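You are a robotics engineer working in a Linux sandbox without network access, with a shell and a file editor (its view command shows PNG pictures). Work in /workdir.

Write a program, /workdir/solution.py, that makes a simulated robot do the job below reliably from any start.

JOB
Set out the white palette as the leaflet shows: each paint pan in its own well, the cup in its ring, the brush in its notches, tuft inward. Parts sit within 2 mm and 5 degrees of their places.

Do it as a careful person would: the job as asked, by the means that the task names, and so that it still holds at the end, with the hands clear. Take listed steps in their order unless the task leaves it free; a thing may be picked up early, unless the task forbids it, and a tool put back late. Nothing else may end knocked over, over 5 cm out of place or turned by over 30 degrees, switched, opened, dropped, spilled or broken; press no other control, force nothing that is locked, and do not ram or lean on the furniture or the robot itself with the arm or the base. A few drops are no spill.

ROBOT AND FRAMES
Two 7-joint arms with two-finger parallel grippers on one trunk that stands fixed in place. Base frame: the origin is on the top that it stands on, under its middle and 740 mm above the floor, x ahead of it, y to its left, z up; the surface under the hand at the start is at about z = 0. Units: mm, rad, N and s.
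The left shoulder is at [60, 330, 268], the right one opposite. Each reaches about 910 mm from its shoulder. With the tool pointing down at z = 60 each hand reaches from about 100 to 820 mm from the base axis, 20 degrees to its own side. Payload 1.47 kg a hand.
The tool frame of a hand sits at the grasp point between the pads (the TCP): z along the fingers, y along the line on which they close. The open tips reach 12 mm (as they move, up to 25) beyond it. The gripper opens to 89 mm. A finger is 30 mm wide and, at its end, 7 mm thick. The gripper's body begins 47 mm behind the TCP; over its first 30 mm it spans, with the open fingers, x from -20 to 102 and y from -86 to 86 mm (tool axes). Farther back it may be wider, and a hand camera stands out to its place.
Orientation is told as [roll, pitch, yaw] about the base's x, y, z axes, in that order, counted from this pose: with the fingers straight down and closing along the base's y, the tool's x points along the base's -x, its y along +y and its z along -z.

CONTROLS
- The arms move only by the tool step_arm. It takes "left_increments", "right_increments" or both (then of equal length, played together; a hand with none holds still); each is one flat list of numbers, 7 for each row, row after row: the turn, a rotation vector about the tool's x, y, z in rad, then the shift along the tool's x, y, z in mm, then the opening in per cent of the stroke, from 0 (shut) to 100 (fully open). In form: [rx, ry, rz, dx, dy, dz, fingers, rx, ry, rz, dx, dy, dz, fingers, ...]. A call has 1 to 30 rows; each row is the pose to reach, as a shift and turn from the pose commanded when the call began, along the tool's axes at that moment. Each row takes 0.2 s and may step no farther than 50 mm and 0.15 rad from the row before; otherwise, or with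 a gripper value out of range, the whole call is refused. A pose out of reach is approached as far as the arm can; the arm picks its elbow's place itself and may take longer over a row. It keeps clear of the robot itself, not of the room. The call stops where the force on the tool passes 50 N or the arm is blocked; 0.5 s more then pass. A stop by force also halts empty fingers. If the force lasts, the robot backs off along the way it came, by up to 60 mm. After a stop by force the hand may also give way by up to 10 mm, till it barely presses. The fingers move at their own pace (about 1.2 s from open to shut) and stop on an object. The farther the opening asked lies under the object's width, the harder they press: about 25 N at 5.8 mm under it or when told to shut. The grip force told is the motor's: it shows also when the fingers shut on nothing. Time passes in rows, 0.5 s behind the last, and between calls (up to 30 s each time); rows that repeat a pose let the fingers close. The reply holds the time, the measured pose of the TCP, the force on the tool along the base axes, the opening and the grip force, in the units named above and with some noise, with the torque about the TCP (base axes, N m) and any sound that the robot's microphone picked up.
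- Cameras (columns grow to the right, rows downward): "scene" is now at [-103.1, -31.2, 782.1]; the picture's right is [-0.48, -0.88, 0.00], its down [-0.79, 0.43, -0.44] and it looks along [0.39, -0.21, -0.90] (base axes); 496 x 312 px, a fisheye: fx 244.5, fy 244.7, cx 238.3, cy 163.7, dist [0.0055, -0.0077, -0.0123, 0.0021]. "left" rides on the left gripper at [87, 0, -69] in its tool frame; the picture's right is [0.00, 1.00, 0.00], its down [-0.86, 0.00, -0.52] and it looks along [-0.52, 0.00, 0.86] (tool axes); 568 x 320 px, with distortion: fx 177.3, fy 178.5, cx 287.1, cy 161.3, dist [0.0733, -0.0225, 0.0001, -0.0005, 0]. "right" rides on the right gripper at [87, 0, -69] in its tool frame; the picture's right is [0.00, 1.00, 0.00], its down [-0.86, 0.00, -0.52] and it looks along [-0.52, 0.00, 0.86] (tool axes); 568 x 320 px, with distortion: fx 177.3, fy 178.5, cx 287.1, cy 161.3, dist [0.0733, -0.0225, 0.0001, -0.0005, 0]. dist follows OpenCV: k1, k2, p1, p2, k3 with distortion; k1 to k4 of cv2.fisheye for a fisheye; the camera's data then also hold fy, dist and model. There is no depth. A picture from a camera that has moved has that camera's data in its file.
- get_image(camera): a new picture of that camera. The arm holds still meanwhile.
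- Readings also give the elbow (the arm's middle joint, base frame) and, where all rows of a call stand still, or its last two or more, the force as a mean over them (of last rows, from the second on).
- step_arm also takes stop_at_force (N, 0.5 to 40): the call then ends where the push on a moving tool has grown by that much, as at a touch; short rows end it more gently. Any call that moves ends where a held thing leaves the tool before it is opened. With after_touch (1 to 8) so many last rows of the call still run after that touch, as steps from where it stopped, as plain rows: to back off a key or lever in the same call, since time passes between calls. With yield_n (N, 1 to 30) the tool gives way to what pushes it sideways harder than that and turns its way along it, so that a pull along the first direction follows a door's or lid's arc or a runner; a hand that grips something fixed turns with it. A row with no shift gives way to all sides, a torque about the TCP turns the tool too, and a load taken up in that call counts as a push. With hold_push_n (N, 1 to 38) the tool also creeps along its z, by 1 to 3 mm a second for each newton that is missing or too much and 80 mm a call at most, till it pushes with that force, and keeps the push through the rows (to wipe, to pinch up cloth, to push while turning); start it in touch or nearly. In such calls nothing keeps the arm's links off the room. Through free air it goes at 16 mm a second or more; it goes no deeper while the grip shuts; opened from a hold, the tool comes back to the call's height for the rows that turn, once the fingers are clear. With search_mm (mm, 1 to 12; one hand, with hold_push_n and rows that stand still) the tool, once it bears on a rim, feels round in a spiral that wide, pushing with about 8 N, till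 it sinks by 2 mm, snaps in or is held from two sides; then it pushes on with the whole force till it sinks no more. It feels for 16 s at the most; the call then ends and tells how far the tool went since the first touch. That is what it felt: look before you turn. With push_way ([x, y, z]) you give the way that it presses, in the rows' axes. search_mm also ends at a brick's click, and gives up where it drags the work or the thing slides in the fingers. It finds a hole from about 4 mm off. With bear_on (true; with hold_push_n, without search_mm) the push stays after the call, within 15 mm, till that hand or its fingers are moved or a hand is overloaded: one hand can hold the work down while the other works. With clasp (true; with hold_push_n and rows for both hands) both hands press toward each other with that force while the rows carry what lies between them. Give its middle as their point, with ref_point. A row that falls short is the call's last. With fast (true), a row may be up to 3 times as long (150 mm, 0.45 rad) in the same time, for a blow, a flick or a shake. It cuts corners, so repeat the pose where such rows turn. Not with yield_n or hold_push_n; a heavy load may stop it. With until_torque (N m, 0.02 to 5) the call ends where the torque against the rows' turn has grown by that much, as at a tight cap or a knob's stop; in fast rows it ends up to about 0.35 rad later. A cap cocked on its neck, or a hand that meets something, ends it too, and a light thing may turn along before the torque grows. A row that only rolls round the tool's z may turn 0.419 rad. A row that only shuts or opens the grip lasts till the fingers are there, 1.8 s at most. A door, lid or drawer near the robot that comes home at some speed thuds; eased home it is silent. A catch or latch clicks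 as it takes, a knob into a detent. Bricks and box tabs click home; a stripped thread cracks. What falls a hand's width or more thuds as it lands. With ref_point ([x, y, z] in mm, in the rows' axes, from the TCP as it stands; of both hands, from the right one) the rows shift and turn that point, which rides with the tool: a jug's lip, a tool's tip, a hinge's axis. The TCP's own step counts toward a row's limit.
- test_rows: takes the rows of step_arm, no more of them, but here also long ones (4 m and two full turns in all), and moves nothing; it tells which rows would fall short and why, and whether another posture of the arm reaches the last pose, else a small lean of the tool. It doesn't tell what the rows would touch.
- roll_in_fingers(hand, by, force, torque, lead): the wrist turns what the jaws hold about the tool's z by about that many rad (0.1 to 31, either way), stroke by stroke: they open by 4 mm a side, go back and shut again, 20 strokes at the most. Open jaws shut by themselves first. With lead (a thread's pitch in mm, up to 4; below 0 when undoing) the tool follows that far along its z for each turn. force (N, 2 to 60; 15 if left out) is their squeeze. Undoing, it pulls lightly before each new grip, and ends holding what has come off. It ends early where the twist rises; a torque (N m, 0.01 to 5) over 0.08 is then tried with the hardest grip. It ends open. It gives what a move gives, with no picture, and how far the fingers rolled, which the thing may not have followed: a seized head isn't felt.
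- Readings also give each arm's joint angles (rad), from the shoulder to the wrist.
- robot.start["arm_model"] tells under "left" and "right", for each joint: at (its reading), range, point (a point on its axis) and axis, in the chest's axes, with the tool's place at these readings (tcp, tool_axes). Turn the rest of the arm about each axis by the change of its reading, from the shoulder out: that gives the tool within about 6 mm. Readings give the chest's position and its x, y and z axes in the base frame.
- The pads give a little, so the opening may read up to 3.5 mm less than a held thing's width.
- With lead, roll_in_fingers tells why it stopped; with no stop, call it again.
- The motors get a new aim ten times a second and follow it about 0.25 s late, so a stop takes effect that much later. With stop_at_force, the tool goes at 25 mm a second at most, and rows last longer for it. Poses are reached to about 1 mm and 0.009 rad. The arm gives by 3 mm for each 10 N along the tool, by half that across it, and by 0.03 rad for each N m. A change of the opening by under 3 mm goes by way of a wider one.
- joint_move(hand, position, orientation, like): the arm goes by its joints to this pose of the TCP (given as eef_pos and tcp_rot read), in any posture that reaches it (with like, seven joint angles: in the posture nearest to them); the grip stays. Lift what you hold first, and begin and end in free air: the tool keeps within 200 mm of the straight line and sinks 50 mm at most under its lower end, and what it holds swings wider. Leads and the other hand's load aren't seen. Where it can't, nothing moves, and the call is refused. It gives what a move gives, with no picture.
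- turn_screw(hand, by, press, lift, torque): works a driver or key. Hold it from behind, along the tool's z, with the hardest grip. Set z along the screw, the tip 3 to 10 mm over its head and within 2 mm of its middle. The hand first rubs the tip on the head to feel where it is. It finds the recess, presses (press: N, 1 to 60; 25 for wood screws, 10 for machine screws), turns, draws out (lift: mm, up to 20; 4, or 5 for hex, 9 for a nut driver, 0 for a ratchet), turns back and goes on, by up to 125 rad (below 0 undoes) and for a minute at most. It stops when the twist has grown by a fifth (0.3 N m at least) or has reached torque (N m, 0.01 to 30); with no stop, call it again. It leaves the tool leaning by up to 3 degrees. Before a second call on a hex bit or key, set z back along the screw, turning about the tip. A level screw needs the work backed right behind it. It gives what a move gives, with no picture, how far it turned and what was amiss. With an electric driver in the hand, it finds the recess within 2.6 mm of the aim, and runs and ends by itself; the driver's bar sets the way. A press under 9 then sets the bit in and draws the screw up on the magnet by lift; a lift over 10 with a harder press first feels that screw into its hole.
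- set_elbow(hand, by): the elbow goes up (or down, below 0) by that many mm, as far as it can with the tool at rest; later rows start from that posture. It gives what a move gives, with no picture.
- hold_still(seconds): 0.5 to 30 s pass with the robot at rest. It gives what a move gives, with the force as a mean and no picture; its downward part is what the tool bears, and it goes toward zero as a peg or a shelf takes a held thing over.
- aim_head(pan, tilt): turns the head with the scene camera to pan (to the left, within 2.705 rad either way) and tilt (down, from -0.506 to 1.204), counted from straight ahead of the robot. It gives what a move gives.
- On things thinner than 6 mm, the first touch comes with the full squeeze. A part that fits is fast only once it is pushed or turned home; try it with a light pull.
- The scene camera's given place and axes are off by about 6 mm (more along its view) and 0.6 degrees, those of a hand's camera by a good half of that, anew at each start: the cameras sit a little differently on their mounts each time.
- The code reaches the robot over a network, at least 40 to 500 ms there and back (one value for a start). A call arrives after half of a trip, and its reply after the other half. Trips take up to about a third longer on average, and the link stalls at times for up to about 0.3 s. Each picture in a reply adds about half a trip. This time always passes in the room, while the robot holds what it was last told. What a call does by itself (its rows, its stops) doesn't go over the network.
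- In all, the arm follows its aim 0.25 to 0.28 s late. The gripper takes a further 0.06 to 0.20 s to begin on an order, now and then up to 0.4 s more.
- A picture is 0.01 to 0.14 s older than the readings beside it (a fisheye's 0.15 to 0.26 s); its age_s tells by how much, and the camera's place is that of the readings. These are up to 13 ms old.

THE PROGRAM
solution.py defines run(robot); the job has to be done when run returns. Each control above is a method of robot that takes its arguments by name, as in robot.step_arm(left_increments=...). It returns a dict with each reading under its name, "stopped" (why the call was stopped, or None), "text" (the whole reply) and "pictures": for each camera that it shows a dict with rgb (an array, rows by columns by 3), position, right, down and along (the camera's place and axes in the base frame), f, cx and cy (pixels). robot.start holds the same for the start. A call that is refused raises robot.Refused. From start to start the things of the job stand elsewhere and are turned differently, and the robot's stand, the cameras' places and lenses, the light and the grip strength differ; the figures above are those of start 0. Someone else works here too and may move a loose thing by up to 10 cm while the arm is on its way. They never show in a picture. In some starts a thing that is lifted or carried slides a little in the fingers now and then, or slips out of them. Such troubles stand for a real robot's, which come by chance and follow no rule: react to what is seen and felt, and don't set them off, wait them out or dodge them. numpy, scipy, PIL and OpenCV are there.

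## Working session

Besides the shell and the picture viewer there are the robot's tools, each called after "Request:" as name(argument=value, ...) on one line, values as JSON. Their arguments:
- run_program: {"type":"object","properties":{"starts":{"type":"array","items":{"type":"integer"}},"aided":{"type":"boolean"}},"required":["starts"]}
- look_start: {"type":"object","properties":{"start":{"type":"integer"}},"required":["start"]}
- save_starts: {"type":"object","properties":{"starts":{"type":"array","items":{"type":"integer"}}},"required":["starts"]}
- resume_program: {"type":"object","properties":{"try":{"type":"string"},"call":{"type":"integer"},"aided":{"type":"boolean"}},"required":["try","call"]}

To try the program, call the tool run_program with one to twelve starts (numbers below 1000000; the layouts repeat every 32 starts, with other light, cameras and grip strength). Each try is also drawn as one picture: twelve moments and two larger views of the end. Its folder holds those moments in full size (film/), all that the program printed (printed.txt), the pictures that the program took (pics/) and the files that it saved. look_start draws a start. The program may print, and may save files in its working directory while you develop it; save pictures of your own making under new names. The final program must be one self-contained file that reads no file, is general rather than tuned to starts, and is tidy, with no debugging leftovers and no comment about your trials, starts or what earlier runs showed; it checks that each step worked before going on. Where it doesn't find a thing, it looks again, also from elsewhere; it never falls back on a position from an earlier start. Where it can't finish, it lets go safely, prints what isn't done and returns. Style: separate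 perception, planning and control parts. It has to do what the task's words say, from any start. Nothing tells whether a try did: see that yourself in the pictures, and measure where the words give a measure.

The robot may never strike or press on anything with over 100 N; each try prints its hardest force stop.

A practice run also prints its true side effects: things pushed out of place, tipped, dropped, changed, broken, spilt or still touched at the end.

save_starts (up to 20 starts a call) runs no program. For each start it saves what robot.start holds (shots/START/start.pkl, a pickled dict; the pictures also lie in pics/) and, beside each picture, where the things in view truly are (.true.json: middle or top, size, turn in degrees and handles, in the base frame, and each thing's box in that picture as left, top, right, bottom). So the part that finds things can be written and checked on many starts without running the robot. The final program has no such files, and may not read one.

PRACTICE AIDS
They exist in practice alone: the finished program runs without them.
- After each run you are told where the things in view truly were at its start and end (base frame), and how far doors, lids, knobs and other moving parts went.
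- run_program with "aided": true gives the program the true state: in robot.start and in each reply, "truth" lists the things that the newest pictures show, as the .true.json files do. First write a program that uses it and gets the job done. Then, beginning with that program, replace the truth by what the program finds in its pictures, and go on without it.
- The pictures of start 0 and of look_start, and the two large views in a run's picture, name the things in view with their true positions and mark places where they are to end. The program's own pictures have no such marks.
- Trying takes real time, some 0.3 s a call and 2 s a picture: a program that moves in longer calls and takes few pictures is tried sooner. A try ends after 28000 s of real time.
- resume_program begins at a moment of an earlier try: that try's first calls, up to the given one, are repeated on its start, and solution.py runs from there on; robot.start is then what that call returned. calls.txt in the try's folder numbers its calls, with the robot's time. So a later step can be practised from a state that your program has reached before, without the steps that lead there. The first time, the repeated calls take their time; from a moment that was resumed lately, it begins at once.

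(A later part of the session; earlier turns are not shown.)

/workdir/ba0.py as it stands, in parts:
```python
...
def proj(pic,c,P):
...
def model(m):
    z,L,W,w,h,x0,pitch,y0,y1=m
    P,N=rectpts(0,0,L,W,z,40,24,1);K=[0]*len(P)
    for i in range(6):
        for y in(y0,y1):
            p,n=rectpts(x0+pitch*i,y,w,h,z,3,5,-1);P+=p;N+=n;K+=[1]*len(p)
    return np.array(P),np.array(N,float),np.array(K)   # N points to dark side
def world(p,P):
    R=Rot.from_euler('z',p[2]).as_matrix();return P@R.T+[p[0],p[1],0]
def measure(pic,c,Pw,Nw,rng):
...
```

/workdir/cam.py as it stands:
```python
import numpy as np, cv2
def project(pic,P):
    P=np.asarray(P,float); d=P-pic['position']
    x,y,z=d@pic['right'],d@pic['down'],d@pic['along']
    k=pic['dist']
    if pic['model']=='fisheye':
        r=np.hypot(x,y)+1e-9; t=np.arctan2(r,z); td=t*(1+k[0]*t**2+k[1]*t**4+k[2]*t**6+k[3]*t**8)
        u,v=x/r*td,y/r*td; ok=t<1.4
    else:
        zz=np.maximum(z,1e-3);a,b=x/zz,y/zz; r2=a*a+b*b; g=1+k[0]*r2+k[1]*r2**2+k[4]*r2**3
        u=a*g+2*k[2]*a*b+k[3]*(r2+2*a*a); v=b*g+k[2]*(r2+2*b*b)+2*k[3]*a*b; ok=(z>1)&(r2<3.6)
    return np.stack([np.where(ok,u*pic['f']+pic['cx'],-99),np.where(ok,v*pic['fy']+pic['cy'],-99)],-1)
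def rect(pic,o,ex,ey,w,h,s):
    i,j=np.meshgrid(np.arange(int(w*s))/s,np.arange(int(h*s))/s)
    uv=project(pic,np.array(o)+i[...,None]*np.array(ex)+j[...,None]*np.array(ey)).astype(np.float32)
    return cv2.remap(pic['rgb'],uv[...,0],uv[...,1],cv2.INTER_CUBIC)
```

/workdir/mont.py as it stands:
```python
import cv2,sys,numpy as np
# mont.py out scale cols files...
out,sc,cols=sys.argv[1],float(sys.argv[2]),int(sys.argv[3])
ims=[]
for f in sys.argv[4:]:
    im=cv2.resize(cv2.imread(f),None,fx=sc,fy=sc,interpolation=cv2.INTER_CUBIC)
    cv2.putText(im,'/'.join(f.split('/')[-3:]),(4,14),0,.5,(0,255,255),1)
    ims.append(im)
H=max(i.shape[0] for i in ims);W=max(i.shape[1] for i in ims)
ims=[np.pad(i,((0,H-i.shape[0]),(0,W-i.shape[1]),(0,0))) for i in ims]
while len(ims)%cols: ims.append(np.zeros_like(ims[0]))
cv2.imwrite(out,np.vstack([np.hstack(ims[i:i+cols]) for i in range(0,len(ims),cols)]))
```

```bash
cd /workdir; grep -v '^\.\.\.' runs/006_start0/printed.txt | sed 's/F \[[^]]*\]//; s/ w 88.[0-9] 0.[0-9]//' | awk '/FINE/{f=1} !(f && /^left ->/)' | grep -vE "^(right_|left_|chest|head|clock)" | cut -c1-230; python3 mont.py v/a.png 2 2 $(ls runs/006_start0/pics/*scene.png | tail -6)
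```

```text
left -> [380.  72. 320.] err [ 0.5 -0.5 -0.8] [ 0.    -0.004  0.002]  q [0.098, -0.269, 0.508, 2.019, 0.131, 1.358, -2.578] t 1.5 
JM right [ 380. -330.  350.] want [ 0.   -0.53  0.    2.18  0.    1.49  1.57] got [-0.   -0.54  0.    2.19  0.    1.49  1.57] err [-0.6  0.4  0.4] [ 0.    -0.004  0.001] dt 2.3 None fkerr [-0.  -0.1  0.1]
nt: [-0.02, -0.02, 0.02]
JM left [380. 330. 350.] want [ 0.   -0.53  0.    2.18 -0.    1.49 -1.57] got [ 0.02 -0.54 -0.02  2.19 -0.01  1.48 -1.56] err [-0.1  0.5 -0.1] [ 0.001 -0.005  0.002] dt 2.3 None fkerr [ 0. -0.  0.]
JM right [ 380. -330.  350.] want [-0.   -0.53  0.    2.18  0.    1.49 -0.  ] got [ 0.   -0.53 -0.    2.18 -0.    1.49  0.  ] err [-0.2  0.   0. ] [0.001 0.    0.001] dt 3.2 None fkerr [ 0.4 -0.5  0.1]
JM left [380. 330. 350.] want [ 0.   -0.53  0.    2.18 -0.    1.49  0.  ] got [ 0.   -0.53  0.    2.18 -0.    1.49  0.  ] err [ 0.2 -0.1 -0.5] [ 0.002  0.002 -0.   ] dt 2.8 None fkerr [-0.  -0.   0.3]
JM left [300.  50. 150.] want [ 0.86 -0.23  0.    2.52 -0.    0.85 -0.71] got [ 0.85 -0.23  0.01  2.52  0.    0.85 -0.71] err [-0.4 -0.1 -0.3] [ 0.003 -0.    -0.002] dt 2.5 None fkerr [0.3 0.3 0.3]
JM left [300.  50.  90.] want [ 0.86 -0.09  0.    2.59 -0.    0.64 -0.71] got [ 0.85 -0.09  0.02  2.59  0.    0.65 -0.71] err [-0.3  0.7  0.1] [0.005 0.002 0.002] dt 1.3 None fkerr [ 0.3 -0.1  0.1]
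left -> [300.  50.  60.] err [-0.2  0.2 -0.5] [0.004 0.002 0.   ]  q [0.843, -0.003, 0.019, 2.608, -0.003, 0.541, -0.705] t 19.4 
left -> [300.  50.  90.] err [-0.9  1.3  0.4] [0.002 0.    0.   ]  q [0.84, -0.096, 0.023, 2.594, 0.002, 0.646, -0.709] t 20.9 
left -> [300.  50.  90.] err [-0.9  1.3  0.1] [0.004 0.    0.   ]  q [0.84, -0.094, 0.023, 2.594, 0.002, 0.646, -0.709] t 23.9 
left -> [300.  50.  60.] err [ 0.3  0.  -0.9] [0.004 0.    0.   ]  q [0.836, -0.002, 0.026, 2.608, -0.003, 0.539, -0.705] t 26.7 
left -> [300.  50.  90.] err [ 0.  -0.4 -1.4] [ 0.002 -0.002  0.   ]  q [0.833, -0.087, 0.03, 2.59, 0.002, 0.639, -0.709] t 27.7 
JM left [300.  50. 150.] want [ 0.86 -0.23  0.    2.52 -0.    0.85 -0.71] got [ 0.83 -0.23  0.04  2.52  0.01  0.85 -0.71] err [-0.4 -0.3  0.5] [ 0.    -0.002  0.   ] dt 1.3 None fkerr [ 0.2 -0.3  0.1]
JM left [300.  50. 150.] want [ 0.86 -0.23  0.    2.52 -0.    0.85 -2.28] got [ 0.9  -0.23 -0.03  2.52 -0.01  0.84 -2.27] err [-0.4 -0.2 -0.2] [-0.002 -0.002 -0.004] dt 2.7 None fkerr [-0.1  0.1 -0.1]
JM left [300.  50.  90.] want [ 0.86 -0.09  0.    2.59 -0.    0.64 -2.28] got [ 0.89 -0.09 -0.03  2.59 -0.    0.64 -2.28] err [-0.4  0.4 -0.7] [ 0.002 -0.    -0.002] dt 1.3 None fkerr [ 0.2 -0.1  0.2]
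left -> [300.  50.  60.] err [0.3 0.  0.5] [ 0.    -0.002  0.   ]  q [0.888, -0.007, -0.028, 2.609, -0.002, 0.538, -2.279] t 34.8 
left -> [300.  50.  90.] err [0.6 0.1 0.1] [-0.002 -0.003 -0.002]  q [0.885, -0.093, -0.024, 2.594, -0.005, 0.639, -2.278] t 36.3 
left -> [300.  50.  90.] err [ 0.6  0.1 -0.2] [-0.002 -0.002 -0.002]  q [0.885, -0.093, -0.024, 2.594, -0.005, 0.639, -2.278] t 39.3 
left -> [300.  50.  60.] err [0.3 0.5 0. ] [-0.002 -0.002 -0.002]  q [0.881, -0.007, -0.021, 2.613, -0.002, 0.534, -2.279] t 42.2 
left -> [300.  50.  90.] err [ 1.3  0.4 -0.4] [-0.002 -0.003 -0.002]  q [0.878, -0.091, -0.019, 2.592, -0.005, 0.637, -2.281] t 43.2 
JM left [300.  50. 150.] want [ 0.86 -0.23  0.    2.52 -0.    0.85 -2.28] got [ 0.87 -0.23 -0.01  2.52 -0.    0.84 -2.28] err [ 0.1 -0.4  0.4] [-0.004 -0.003 -0.002] dt 1.2 None fkerr [ 0.  -0.2  0.2]
JM left [ 300. -150.  150.] want [ 1.11  0.3   0.    1.89 -0.    0.95  1.11] got [ 1.13  0.3  -0.03  1.89  0.    0.95  1.11] err [-0.3  0.2 -0.2] [ 0.002 -0.002  0.004] dt 4.8 None fkerr [0.8 0.5 0.5]
JM left [ 300. -150.   90.] want [ 1.11  0.39  0.    1.95 -0.    0.8   1.11] got [ 1.12  0.39 -0.02  1.95  0.    0.8   1.1 ] err [ 0.   0.5 -0.1] [ 0.002 -0.002  0.002] dt 1.2 None fkerr [-0.4  0.3 -0.2]
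left -> [ 300. -150.   60.] err [ 0.1 -0.2 -0.6] [ 0.002 -0.002  0.002]  q [1.121, 0.449, -0.014, 1.96, 0.005, 0.733, 1.107] t 52.3 
left -> [ 300. -150.   90.] err [0.7 0.2 0.3] [ 0.    -0.003  0.002]  q [1.119, 0.391, -0.014, 1.948, 0.003, 0.803, 1.107] t 53.8 
left -> [ 300. -150.   90.] err [0.7 0.  0.3] [ 0.    -0.002  0.002]  q [1.119, 0.391, -0.014, 1.946, 0.003, 0.803, 1.107] t 56.8 
left -> [ 300. -150.   60.] err [-0.5  0.2 -0.2] [ 0.002 -0.002  0.002]  q [1.119, 0.447, -0.01, 1.963, 0.002, 0.733, 1.108] t 59.6 
left -> [ 300. -150.   90.] err [-0.6  0.3  0.5] [ 0.    -0.003  0.002]  q [1.115, 0.389, -0.009, 1.95, 0.0, 0.803, 1.11] t 60.6 
JM left [ 300. -150.  150.] want [ 1.11  0.3   0.    1.89 -0.    0.95  1.11] got [ 1.11  0.3  -0.    1.89 -0.    0.95  1.11] err [-0.1 -0.3  0.2] [-0.001 -0.003  0.002] dt 1.2 None fkerr [0.1 0.2 0.2]
JM left [330. 330. 160.] want [ 0.   -0.64  0.    2.81 -0.    0.98 -1.57] got [ 0.02 -0.65 -0.02  2.81 -0.02  0.98 -1.56] err [-0.6  0.5 -0.2] [-0.    -0.001 -0.002] dt 4.0 None fkerr [-0.2  0.1 -0.1]
JM left [330. 330. 100.] want [ 0.   -0.49  0.    2.9  -0.    0.73 -1.57] got [ 0.03 -0.49 -0.03  2.9  -0.02  0.73 -1.56] err [0.1 0.1 0.2] [ 0.002  0.002 -0.002] dt 1.3 None fkerr [0.6 0.3 0.4]
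left -> [330. 330.  70.] err [ 0.2  1.  -0.7] [ 0.     0.    -0.002]  q [0.028, -0.377, -0.038, 2.936, -0.026, 0.583, -1.559] t 68.9 
left -> [330. 330. 100.] err [-0.5 -0.2  0.3] [ 0.002 -0.002 -0.002]  q [0.031, -0.496, -0.035, 2.908, -0.026, 0.728, -1.552] t 70.3 
left -> [330. 330. 100.] err [-0.5 -0.1  0.1] [ 0.002 -0.002 -0.002]  q [0.031, -0.494, -0.035, 2.908, -0.026, 0.728, -1.552] t 73.3 
left -> [330. 330.  70.] err [-1.1  0.1 -0.1] [ 0.002 -0.    -0.002]  q [0.033, -0.384, -0.04, 2.939, -0.03, 0.586, -1.552] t 76.2 
left -> [330. 330. 100.] err [ 0.3 -0.1  0. ] [ 0.002 -0.004 -0.004]  q [0.035, -0.492, -0.04, 2.908, -0.031, 0.724, -1.552] t 77.2 
JM left [330. 330. 160.] want [ 0.   -0.64  0.    2.81 -0.    0.98 -1.57] got [ 0.04 -0.65 -0.04  2.81 -0.03  0.97 -1.55] err [0.2 0.3 0.3] [ 0.002 -0.004 -0.002] dt 1.3 None fkerr [ 0.2 -0.   0.2]
JM left [350. 100.  90.] want [ 0.67 -0.09  0.    2.59 -0.    0.64 -0.9 ] got [ 0.67 -0.09  0.    2.59 -0.    0.64 -0.9 ] err [-0.4  1.2 -0.1] [ 0.002 -0.002 -0.002] dt 2.5 None fkerr [0.8 0.  0.1]
left -> [350. 100.  90.] err [-0.1  0.   0.1] [ 0.002 -0.002 -0.002]  q [0.668, -0.087, 0.002, 2.587, -0.002, 0.642, -0.899] t 83.0 
FINE [0 0 0] [-0.1  0.   0.1] [-0.002, -0.002, 1.569]
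FINE [0 0 0] [-0.1  0.1  0. ] [-0.002, -0.002, 1.569]
FINE [0.3 0.  0. ] [-0.1  0.1  0. ] [-0.002, -0.002, 1.569]
FINE [0.6 0.  0. ] [ 0.8 -0.1 -0.2] [-0.002, -0.002, 1.569]
FINE [0.9 0.  0. ] [ 0.7 -0.1 -0.2] [-0.002, -0.002, 1.569]
FINE [1.2 0.  0. ] [ 0.7 -0.1 -0.2] [-0.002, -0.002, 1.569]
FINE [1.5 0.  0. ] [ 0.7 -0.1 -0.2] [-0.002, -0.002, 1.569]
FINE [1.8 0.  0. ] [1.9 0.  0. ] [-0.002, -0.002, 1.569]
FINE [1.5 0.  0. ] [ 1.8  0.  -0.1] [-0.002, -0.002, 1.569]
FINE [1.2 0.  0. ] [ 0.8 -0.3 -0.1] [-0.002, -0.002, 1.569]
FINE [0.9 0.  0. ] [ 0.8 -0.2 -0.1] [-0.002, -0.002, 1.569]
FINE [0.6 0.  0. ] [-0.3 -0.1 -0.2] [-0.002, -0.002, 1.569]
FINE [0.3 0.  0. ] [-0.2  0.  -0.1] [-0.002, -0.002, 1.569]
FINE [0. 0. 0.] [-0.2  0.  -0.1] [-0.002, -0.002, 1.569]
FINE [0.  0.3 0. ] [-0.2  0.  -0.1] [-0.002, -0.002, 1.569]
FINE [0.  0.6 0. ] [-0.2  0.  -0.1] [-0.002, -0.002, 1.569]
FINE [0.  0.9 0. ] [-0.1  1.   0.5] [-0.002, -0.002, 1.569]
FINE [0.  1.2 0. ] [-0.1  1.   0.5] [-0.002, -0.002, 1.569]
FINE [0.  1.5 0. ] [-0.3  2.2  0.5] [-0.002, -0.002, 1.569]
FINE [0.  1.8 0. ] [-0.3  2.   0.6] [-0.002, -0.002, 1.569]
FINE [0.  1.5 0. ] [-0.3  2.   0.6] [-0.002, -0.002, 1.569]
FINE [0.  1.2 0. ] [-0.3  2.   0.6] [-0.002, -0.002, 1.569]
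FINE [0.  0.9 0. ] [-0.3  1.   0.6] [-0.002, -0.002, 1.569]
FINE [0.  0.6 0. ] [-0.3  1.   0.6] [-0.002, -0.002, 1.569]
FINE [0.  0.3 0. ] [-0.3  1.   0.6] [-0.002, -0.002, 1.569]
FINE [0. 0. 0.] [-0.3  0.  -0.3] [-0.002, -0.002, 1.569]
FINE [ 0  0 -2] [ 0.2 -0.4 -2.7] [-0.002, -0.002, 1.569]
FINE [ 0  0 -4] [ 0.  -0.2 -4.9] [-0.002, -0.002, 1.569]
FINE [ 0  0 -6] [-0.1 -0.3 -5.8] [-0.002, -0.002, 1.569]
FINE [ 0  0 -8] [ 0.3 -0.4 -8.3] [0.0, -0.002, 1.569]
FINE [  0   0 -10] [  0.2  -0.6 -10.4] [-0.002, -0.002, 1.569]
FINE [  0   0 -12] [ -0.8  -0.6 -12.4] [-0.002, -0.002, 1.569]
FINE [  0   0 -14] [ -0.5   0.4 -13.8] [-0.002, -0.002, 1.569]
```

View /workdir/v/a.png

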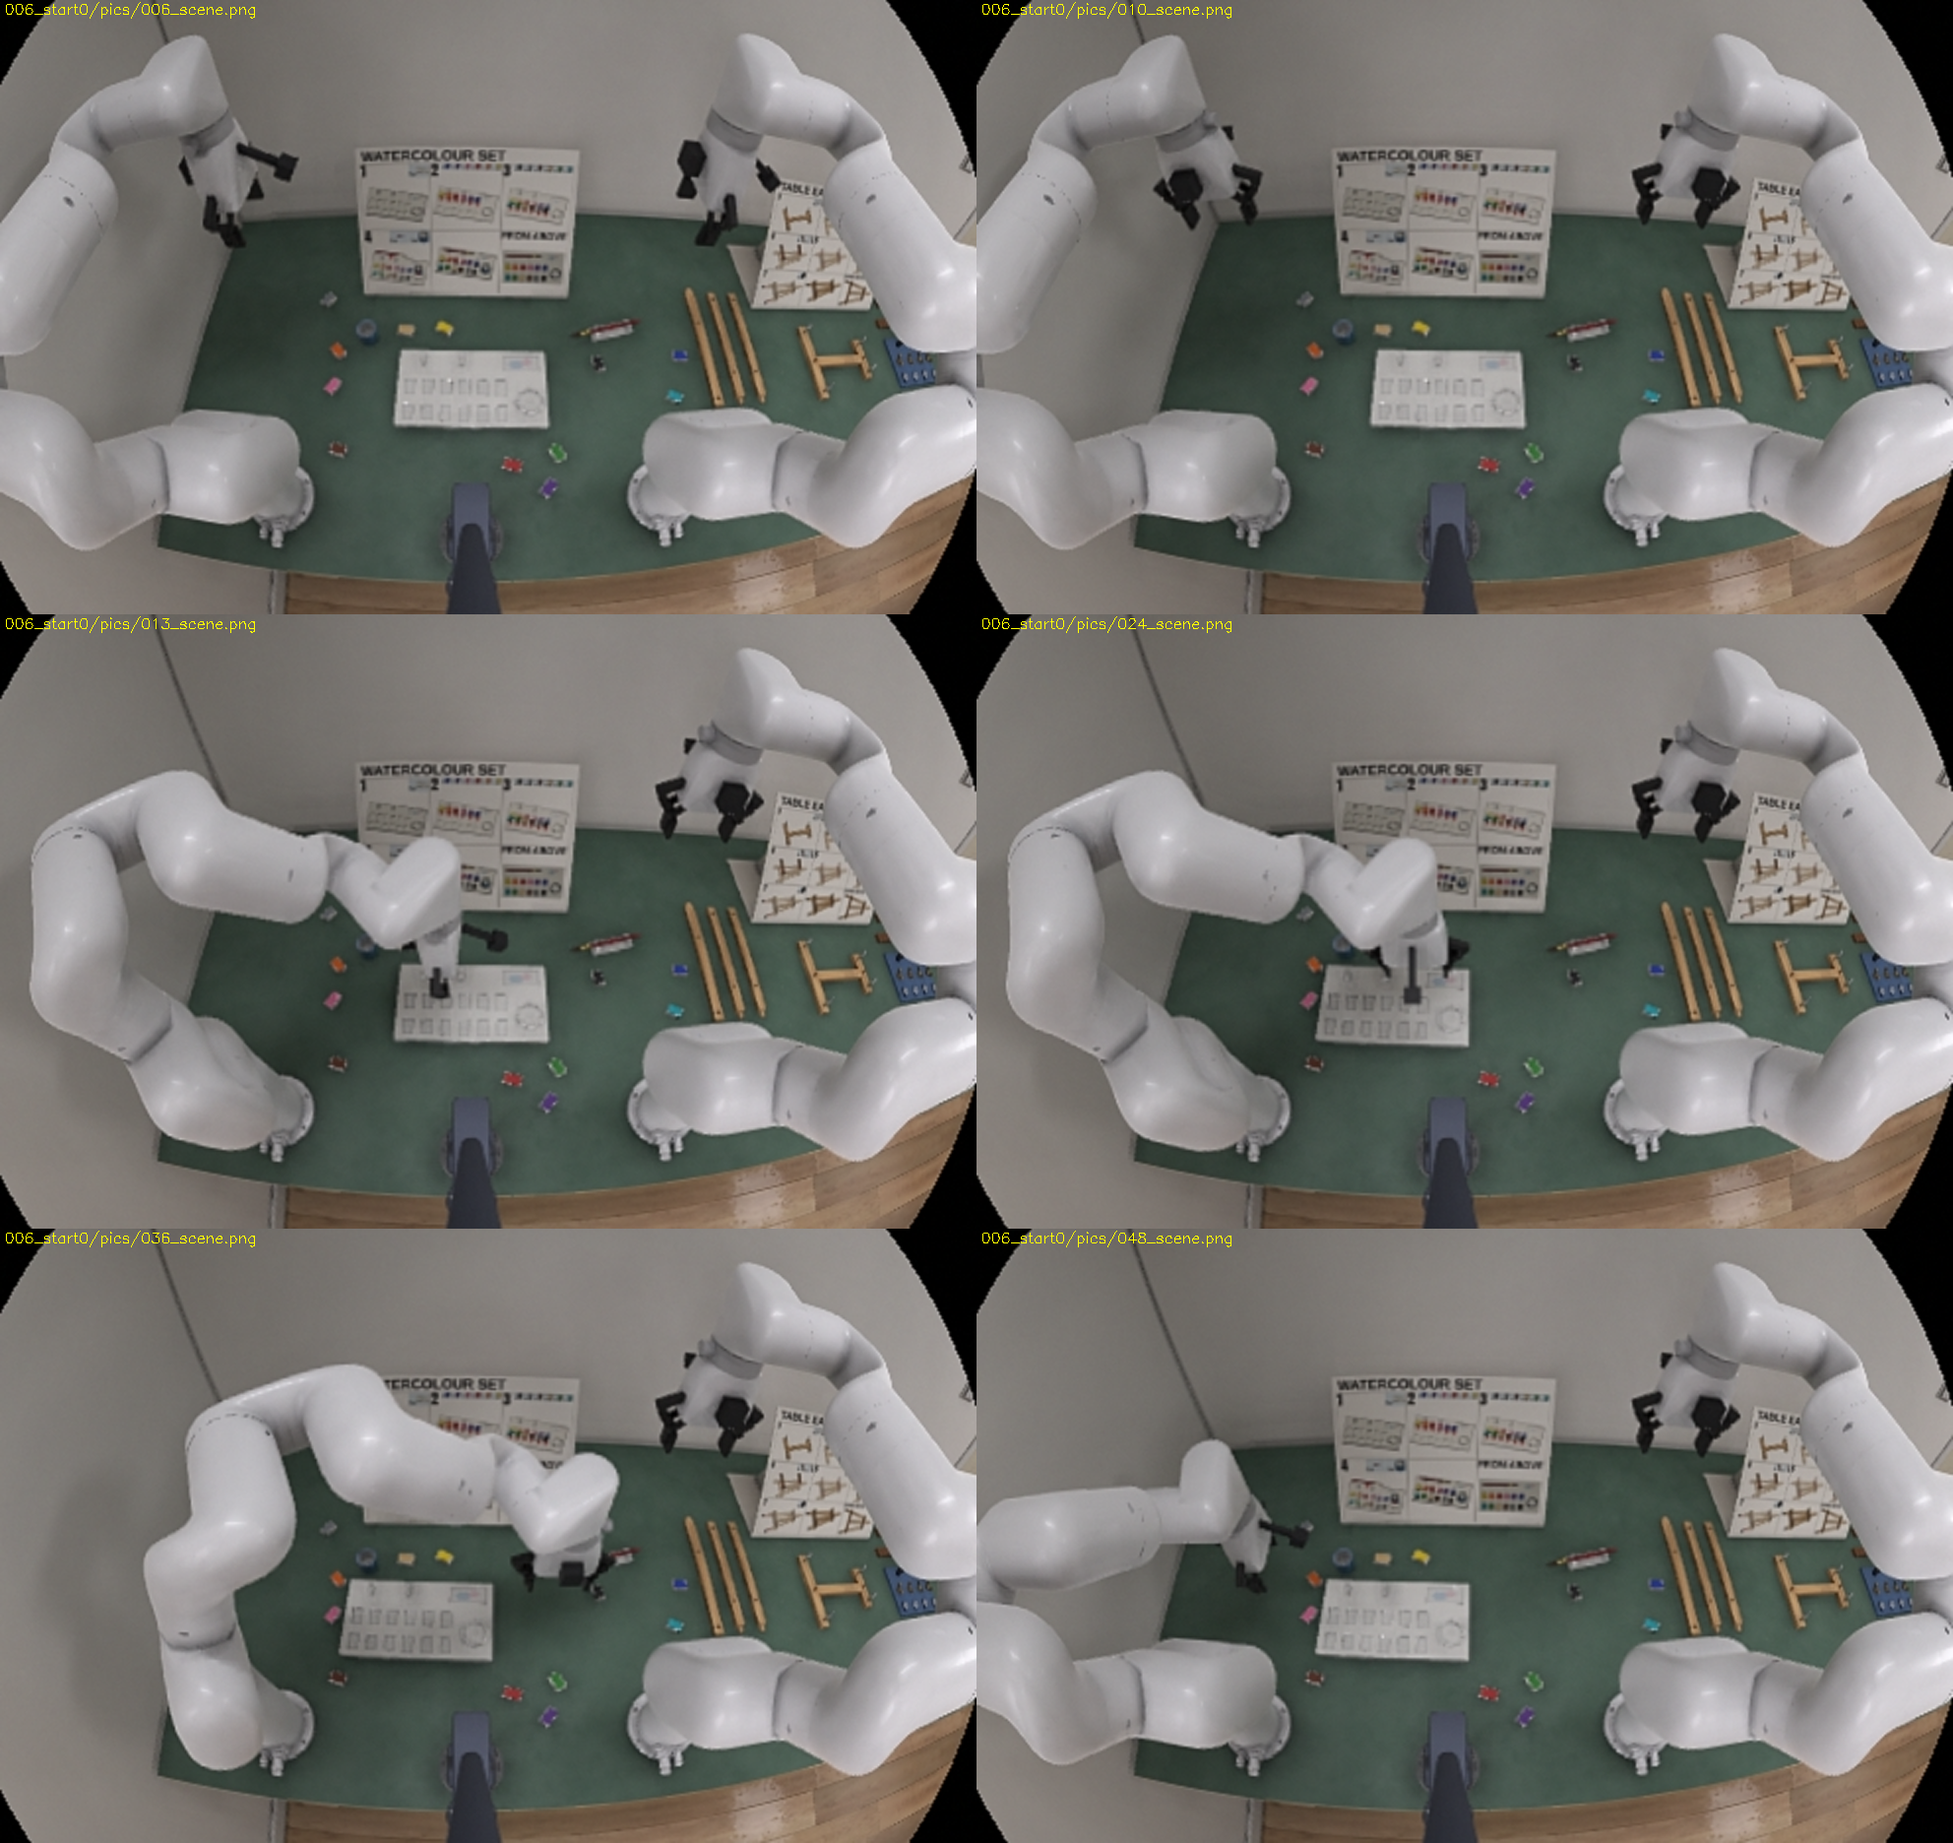

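```bash
cd /workdir; python3 - <<'E'
import cv2,numpy as np
P='runs/003_start0/pics/'
def crop(f,x,y,w=80,h=80,s=6):
    im=cv2.imread(P+f);im=np.pad(im,((60,60),(60,60),(0,0)));x=int(x/1.75)+60;y=int(y/1.75)+60
    return cv2.convertScaleAbs(cv2.resize(im[y-h//2:y+h//2,x-w//2:x+w//2],None,fx=s,fy=s,interpolation=cv2.INTER_CUBIC),alpha=1.4)
r1=[crop('040_left.png',497,118,96,96,5),crop('040_left.png',497,330),crop('046_right.png',617,160),crop('037_left.png',500,315)]
r2=[crop('037_left.png',200,328),crop('040_left.png',567,490),crop('037_left.png',155,175),crop('023_left.png',280,70)]
r3=[crop('046_right.png',495,320,240,60,8)]
cv2.imwrite('v/a.png',np.vstack([np.hstack(r1),np.hstack(r2),r3[0]]))
E
```

```text
(no output)
```

View /workdir/v/a.png

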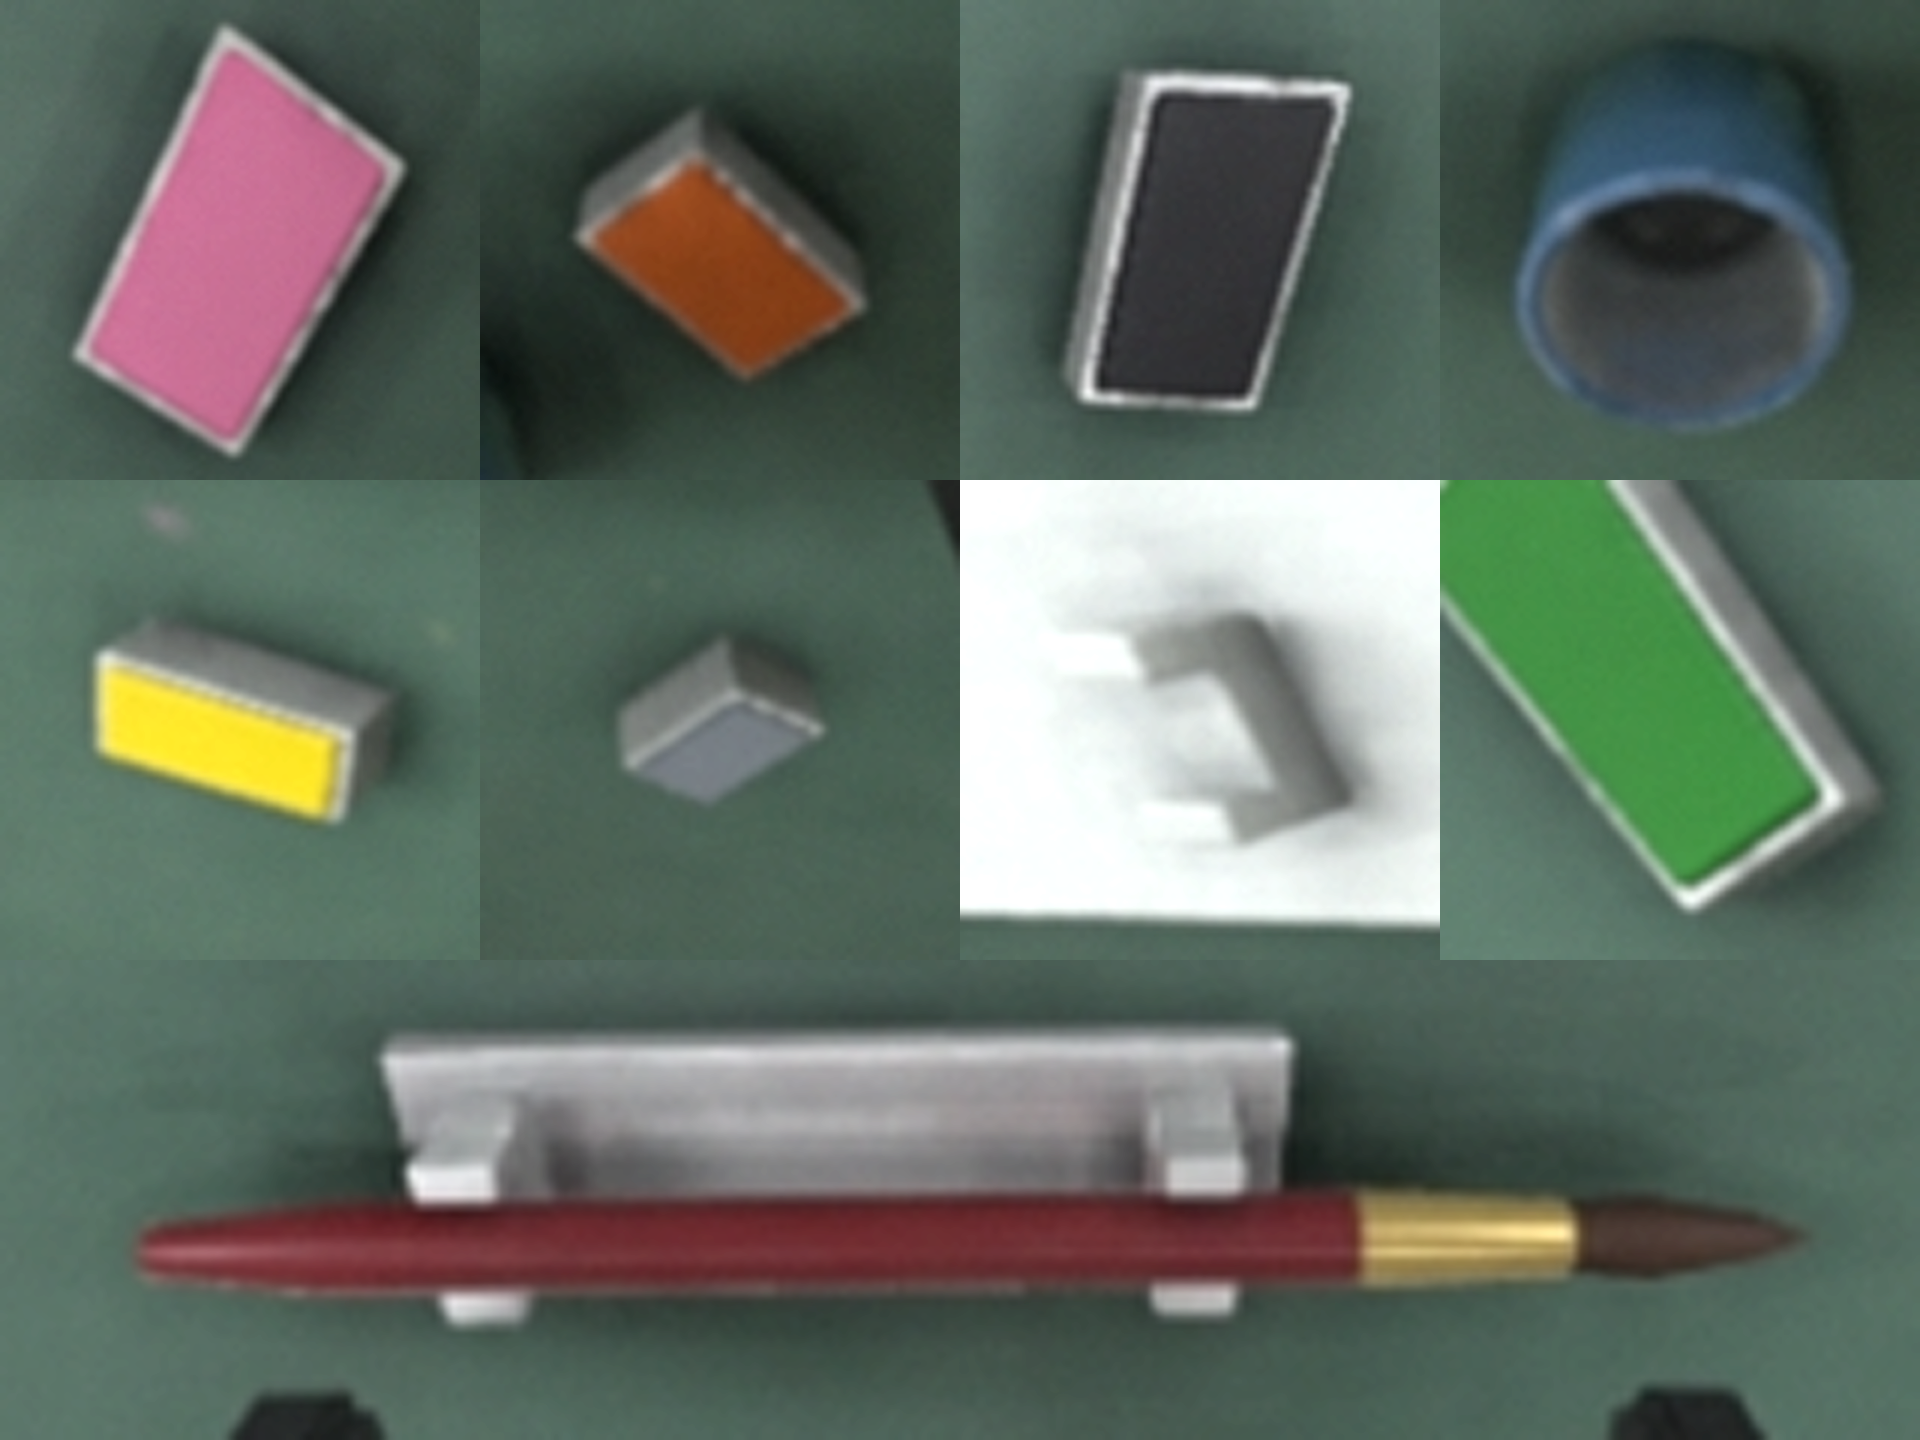

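```bash
cd /workdir; cat > ba2.py <<'E'
from ba0 import *
from scipy.ndimage import spline_filter
L=pickle.load(open('runs/005_start0/log.pkl','rb'))+pickle.load(open('runs/003_start0/log.pkl','rb'))
pics=[l['pic'] for l in L if l['tag'] in('pal',)]
for mode in('srgb','lin'):
  for p in pics:
    g=p['rgb'].astype(float).mean(2)
    p['g']=spline_filter(g if mode=='srgb' else 25+200*(g/200)**2.2)
  for fixz in(0,1):
    x00=np.r_[np.zeros(12),271,-3,np.radians(-91),16,270,150,20.2,31.2,-112,33,0,-50,16,0,0]
    x=x00.copy();x[:15]=[0.3,-2.05,5.9,-.004,.002,.004,.008,-.4,-.3,-.005,.004,0,270,-2.2,-1.592];x[15]=x[24]=15
    for it,rng in enumerate([3,2,2]):
        def PW(x):
            P,N,K=model(x[15:24]);P[K==1,2]=x[24];return world(x[12:15],P),world([0,0,x[14]],N),K
        Pw,Nw,K=PW(x);obs=[]
        for p in pics:
            q,n,ok=measure(p,x[:12],Pw,Nw,rng)
            far=((p['position']-Pw)*Nw).sum(1)
            ok&=(K==1)|(far<0)
            obs.append((q,n,ok,far>0))
        sig=np.r_[3,3,3,.006,.006,.006,.02,3,3,.02,.01,.005,5,5,.1,5,.01,.5,np.ones(6)*2,.01 if fixz else 5,1,1]
        def res(x,sp=False):
            Pw=PW(x)[0]
            r=[((proj(p,x[:12],Pw[ok])[0]-q[ok])*n[ok]).sum(1)+np.where(K[ok]==1,np.where(far[ok],x[25],x[26]),0) for p,(q,n,ok,far) in zip(pics,obs)]
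            if sp: return r
            return np.r_[np.concatenate(r)/.3,(x-x00)/sig]
        s=least_squares(res,x,loss='soft_l1',x_scale=sig);x=s.x
    print(mode,fixz,x,s.cost,[round(float(np.median(abs(r))),2) for r in res(x,True)])
E
python3 ba2.py
python3 - <<'E'
import pickle,numpy as np,cv2
from cam import *
from scipy.optimize import least_squares
L=pickle.load(open('runs/004_start0/log.pkl','rb'))
a=np.radians(-91);ex=np.array([np.cos(a),np.sin(a),0]);n=np.array([-np.sin(a),np.cos(a),0])
top=np.array([577,7,265]);dn=-n*96-np.array([0,0,265]);dn/=np.linalg.norm(dn)
outs=[]
for l in L[:4]:
    im=rect(l['pic'],top+ex*50+dn*165,ex,dn,160,105,6)
    g=im.astype(float);bg=cv2.medianBlur(im,151).astype(float)
    m=(g/bg).min(2)<.75
    k,lab,st,ce=cv2.connectedComponentsWithStats(m.astype(np.uint8))
    c=np.array([ce[i] for i in range(k) if 3500<st[i,4]<6000 and 40<st[i,2]<70 and 75<st[i,3]<105])
    ym=c[:,1].mean();r0=c[c[:,1]<ym];r1=c[c[:,1]>ym];r0=r0[r0[:,0].argsort()];r1=r1[r1[:,0].argsort()]
    if len(c)!=12: print(len(c));continue
    W=np.array([[-112+33*i,y] for y in(0,-50) for i in range(6)],float)
    H,_=cv2.findHomography(np.c_[(W[:,0]+145)*6,(85-W[:,1])*6],np.vstack([r0,r1]))
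    o=cv2.warpPerspective(im,H,(290*6,170*6),flags=cv2.INTER_CUBIC|cv2.WARP_INVERSE_MAP)
    pr=o[int((85-50)*6)-14:int((85-50)*6)+14].mean(0).astype(float)
    from scipy.ndimage import gaussian_filter1d as G
    from scipy.signal import find_peaks
    d=G(pr[:,1],3,order=1);pk,_=find_peaks(abs(d),height=.4)
    print([(round(p/6-145,1),round(d[p],1)) for p in pk])
    for yy in(57.5,42.5):
        pr=o[int((85-yy)*6)-6:int((85-yy)*6)+6,:,1].mean(0).astype(float);d=G(pr,3,order=2);pk,_=find_peaks(d,height=.12);print('  posts',(pk/6-145).round(1))
    pr=o[:,int((145-55)*6)-60:int((145-55)*6)+60,1].mean(1).astype(float);d=G(pr,3,order=1);pk,_=find_peaks(abs(d),height=.8);print('  y',(85-pk/6).round(1))
    outs.append(o[:420])
o=np.ascontiguousarray(np.vstack([outs[0],outs[-1]]))
for x in range(-140,141,10): cv2.line(o,((x+145)*6,400),((x+145)*6,440 if x%50 else 470),(255,0,0),1)
cv2.imwrite('v/a.png',cv2.convertScaleAbs(o,alpha=1.5)[...,::-1])
E
```

```text
srgb 0 [   0.424   -1.956    6.007   -0.004    0.001    0.004    0.004   -0.438   -0.228   -0.       0.       0.     270.001   -2.199   -1.593   15.039
  270.     149.987   20.296   31.198 -111.716   32.975   -0.114  -50.05    14.835   -0.117   -0.162] 1529.7107041021866 [0.16, 0.16, 0.14, 0.14, 0.16, 0.11, 0.15, 0.15, 0.1, 0.15, 0.14, 0.13, 0.2, 0.17, 0.22, 0.17, 0.17, 0.16, 0.14, 0.15, 0.16]
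srgb 1 [   0.432   -1.852    5.894   -0.004    0.001    0.004    0.004   -0.422   -0.206   -0.001    0.      -0.     270.003   -2.196   -1.593   15.191
  270.001  149.969   20.288   31.19  -111.719   32.975   -0.121  -50.063   15.026   -0.095   -0.192] 1636.1105642704542 [0.17, 0.15, 0.14, 0.15, 0.16, 0.1, 0.15, 0.17, 0.1, 0.15, 0.14, 0.13, 0.21, 0.17, 0.24, 0.17, 0.17, 0.17, 0.15, 0.15, 0.15]
lin 0 [   0.455   -1.909    6.211   -0.003    0.001    0.005    0.001   -0.416   -0.339    0.001   -0.       0.     269.983   -2.208   -1.593   14.813
  269.987  149.703   20.419   31.347 -111.79    32.995   -0.128  -50.103   14.975   -0.217   -0.215] 1348.4204424211744 [0.16, 0.15, 0.14, 0.14, 0.17, 0.1, 0.16, 0.14, 0.09, 0.14, 0.15, 0.13, 0.21, 0.2, 0.18, 0.16, 0.18, 0.14, 0.11, 0.18, 0.13]
lin 1 [   0.465   -1.791    6.079   -0.003    0.001    0.005    0.001   -0.399   -0.304    0.001    0.      -0.     269.986   -2.208   -1.593   14.984
  269.99   149.679   20.411   31.339 -111.797   32.996   -0.136  -50.119   15.183   -0.195   -0.245] 1434.798827642303 [0.17, 0.14, 0.14, 0.15, 0.18, 0.1, 0.16, 0.14, 0.09, 0.14, 0.15, 0.12, 0.2, 0.2, 0.19, 0.17, 0.17, 0.14, 0.12, 0.18, 0.12]
[(np.float64(-144.3), np.float64(0.9)), (np.float64(-136.0), np.float64(-2.7)), (np.float64(-132.5), np.float64(0.8)), (np.float64(-122.8), np.float64(-2.0)), (np.float64(-116.7), np.float64(-0.6)), (np.float64(-115.2), np.float64(-0.5)), (np.float64(-6.8), np.float64(1.8)), (np.float64(11.3), np.float64(-0.9)), (np.float64(27.2), np.float64(0.5)), (np.float64(29.0), np.float64(0.7)), (np.float64(30.8), np.float64(0.9)), (np.float64(32.3), np.float64(1.0)), (np.float64(34.0), np.float64(0.8)), (np.float64(67.0), np.float64(-0.7)), (np.float64(132.7), np.float64(-0.6)), (np.float64(136.2), np.float64(2.9))]
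  posts [-134.2  -95.   -86.3  -23.5  133.8]
  posts [-134.7  -86.2  -23.5  134.7]
  y [ 76.   72.5  56.7  47.7  15.5 -15.5 -34.5 -65.7 -72.  -76.5]
[(np.float64(-129.5), np.float64(0.4)), (np.float64(-7.2), np.float64(1.9)), (np.float64(12.8), np.float64(-1.1)), (np.float64(25.2), np.float64(0.5)), (np.float64(27.0), np.float64(0.5)), (np.float64(31.2), np.float64(0.7)), (np.float64(33.0), np.float64(0.8)), (np.float64(36.0), np.float64(0.4)), (np.float64(67.5), np.float64(-0.5)), (np.float64(120.5), np.float64(-2.2))]
  posts [-111.8  -93.7  -86.5  -23.8  -16.7  117.5  118.7]
  posts [-119.3  -86.3  125.7  126.7]
  y [ 76.2  57.3  47.5  15.8 -15.7 -33.5 -65.5 -71.2 -76. ]
[(np.float64(-144.3), np.float64(1.2)), (np.float64(-135.7), np.float64(-2.8)), (np.float64(-132.5), np.float64(0.8)), (np.float64(-125.7), np.float64(-2.6)), (np.float64(-111.3), np.float64(-0.5)), (np.float64(-6.8), np.float64(1.9)), (np.float64(12.5), np.float64(-1.0)), (np.float64(22.7), np.float64(0.4)), (np.float64(27.8), np.float64(0.5)), (np.float64(30.8), np.float64(0.8)), (np.float64(32.7), np.float64(0.9)), (np.float64(33.8), np.float64(0.9)), (np.float64(66.5), np.float64(-0.5)), (np.float64(67.5), np.float64(-0.5)), (np.float64(108.5), np.float64(0.5)), (np.float64(133.3), np.float64(-0.8)), (np.float64(136.2), np.float64(2.2))]
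  posts [-134.3 -126.8  -79.3  -23.8  -16.3  135.3]
  posts [-134.3 -120.8  -87.   -23.3  -16.2  134.5]
  y [ 75.8  73.5  56.7  47.7  15.2 -14.7 -34.  -65.7 -71.5 -76.2]
[(np.float64(-144.2), np.float64(1.1)), (np.float64(-136.2), np.float64(-2.4)), (np.float64(-132.3), np.float64(0.7)), (np.float64(-122.7), np.float64(-2.3)), (np.float64(-113.3), np.float64(-0.4)), (np.float64(-6.5), np.float64(2.4)), (np.float64(12.5), np.float64(-1.2)), (np.float64(12.8), np.float64(-1.2)), (np.float64(25.0), np.float64(0.5)), (np.float64(26.2), np.float64(0.5)), (np.float64(27.8), np.float64(0.7)), (np.float64(29.0), np.float64(0.7)), (np.float64(32.7), np.float64(1.0)), (np.float64(33.3), np.float64(1.0)), (np.float64(67.0), np.float64(-0.6)), (np.float64(91.5), np.float64(-2.1)), (np.float64(106.2), np.float64(0.4)), (np.float64(120.7), np.float64(3.0)), (np.float64(132.7), np.float64(-0.7)), (np.float64(135.8), np.float64(3.0))]
  posts [-134.7  -94.3  -85.8  -23.7  -16.7   89.2  121.2  122.3  134.3]
  posts [-134.3  -94.3  -86.8  -23.8  -16.3  100.5  101.8  116.3  134.3]
  y [ 75.7  56.5  47.2  15.8 -14.  -33.2 -66.3 -74.5]
```

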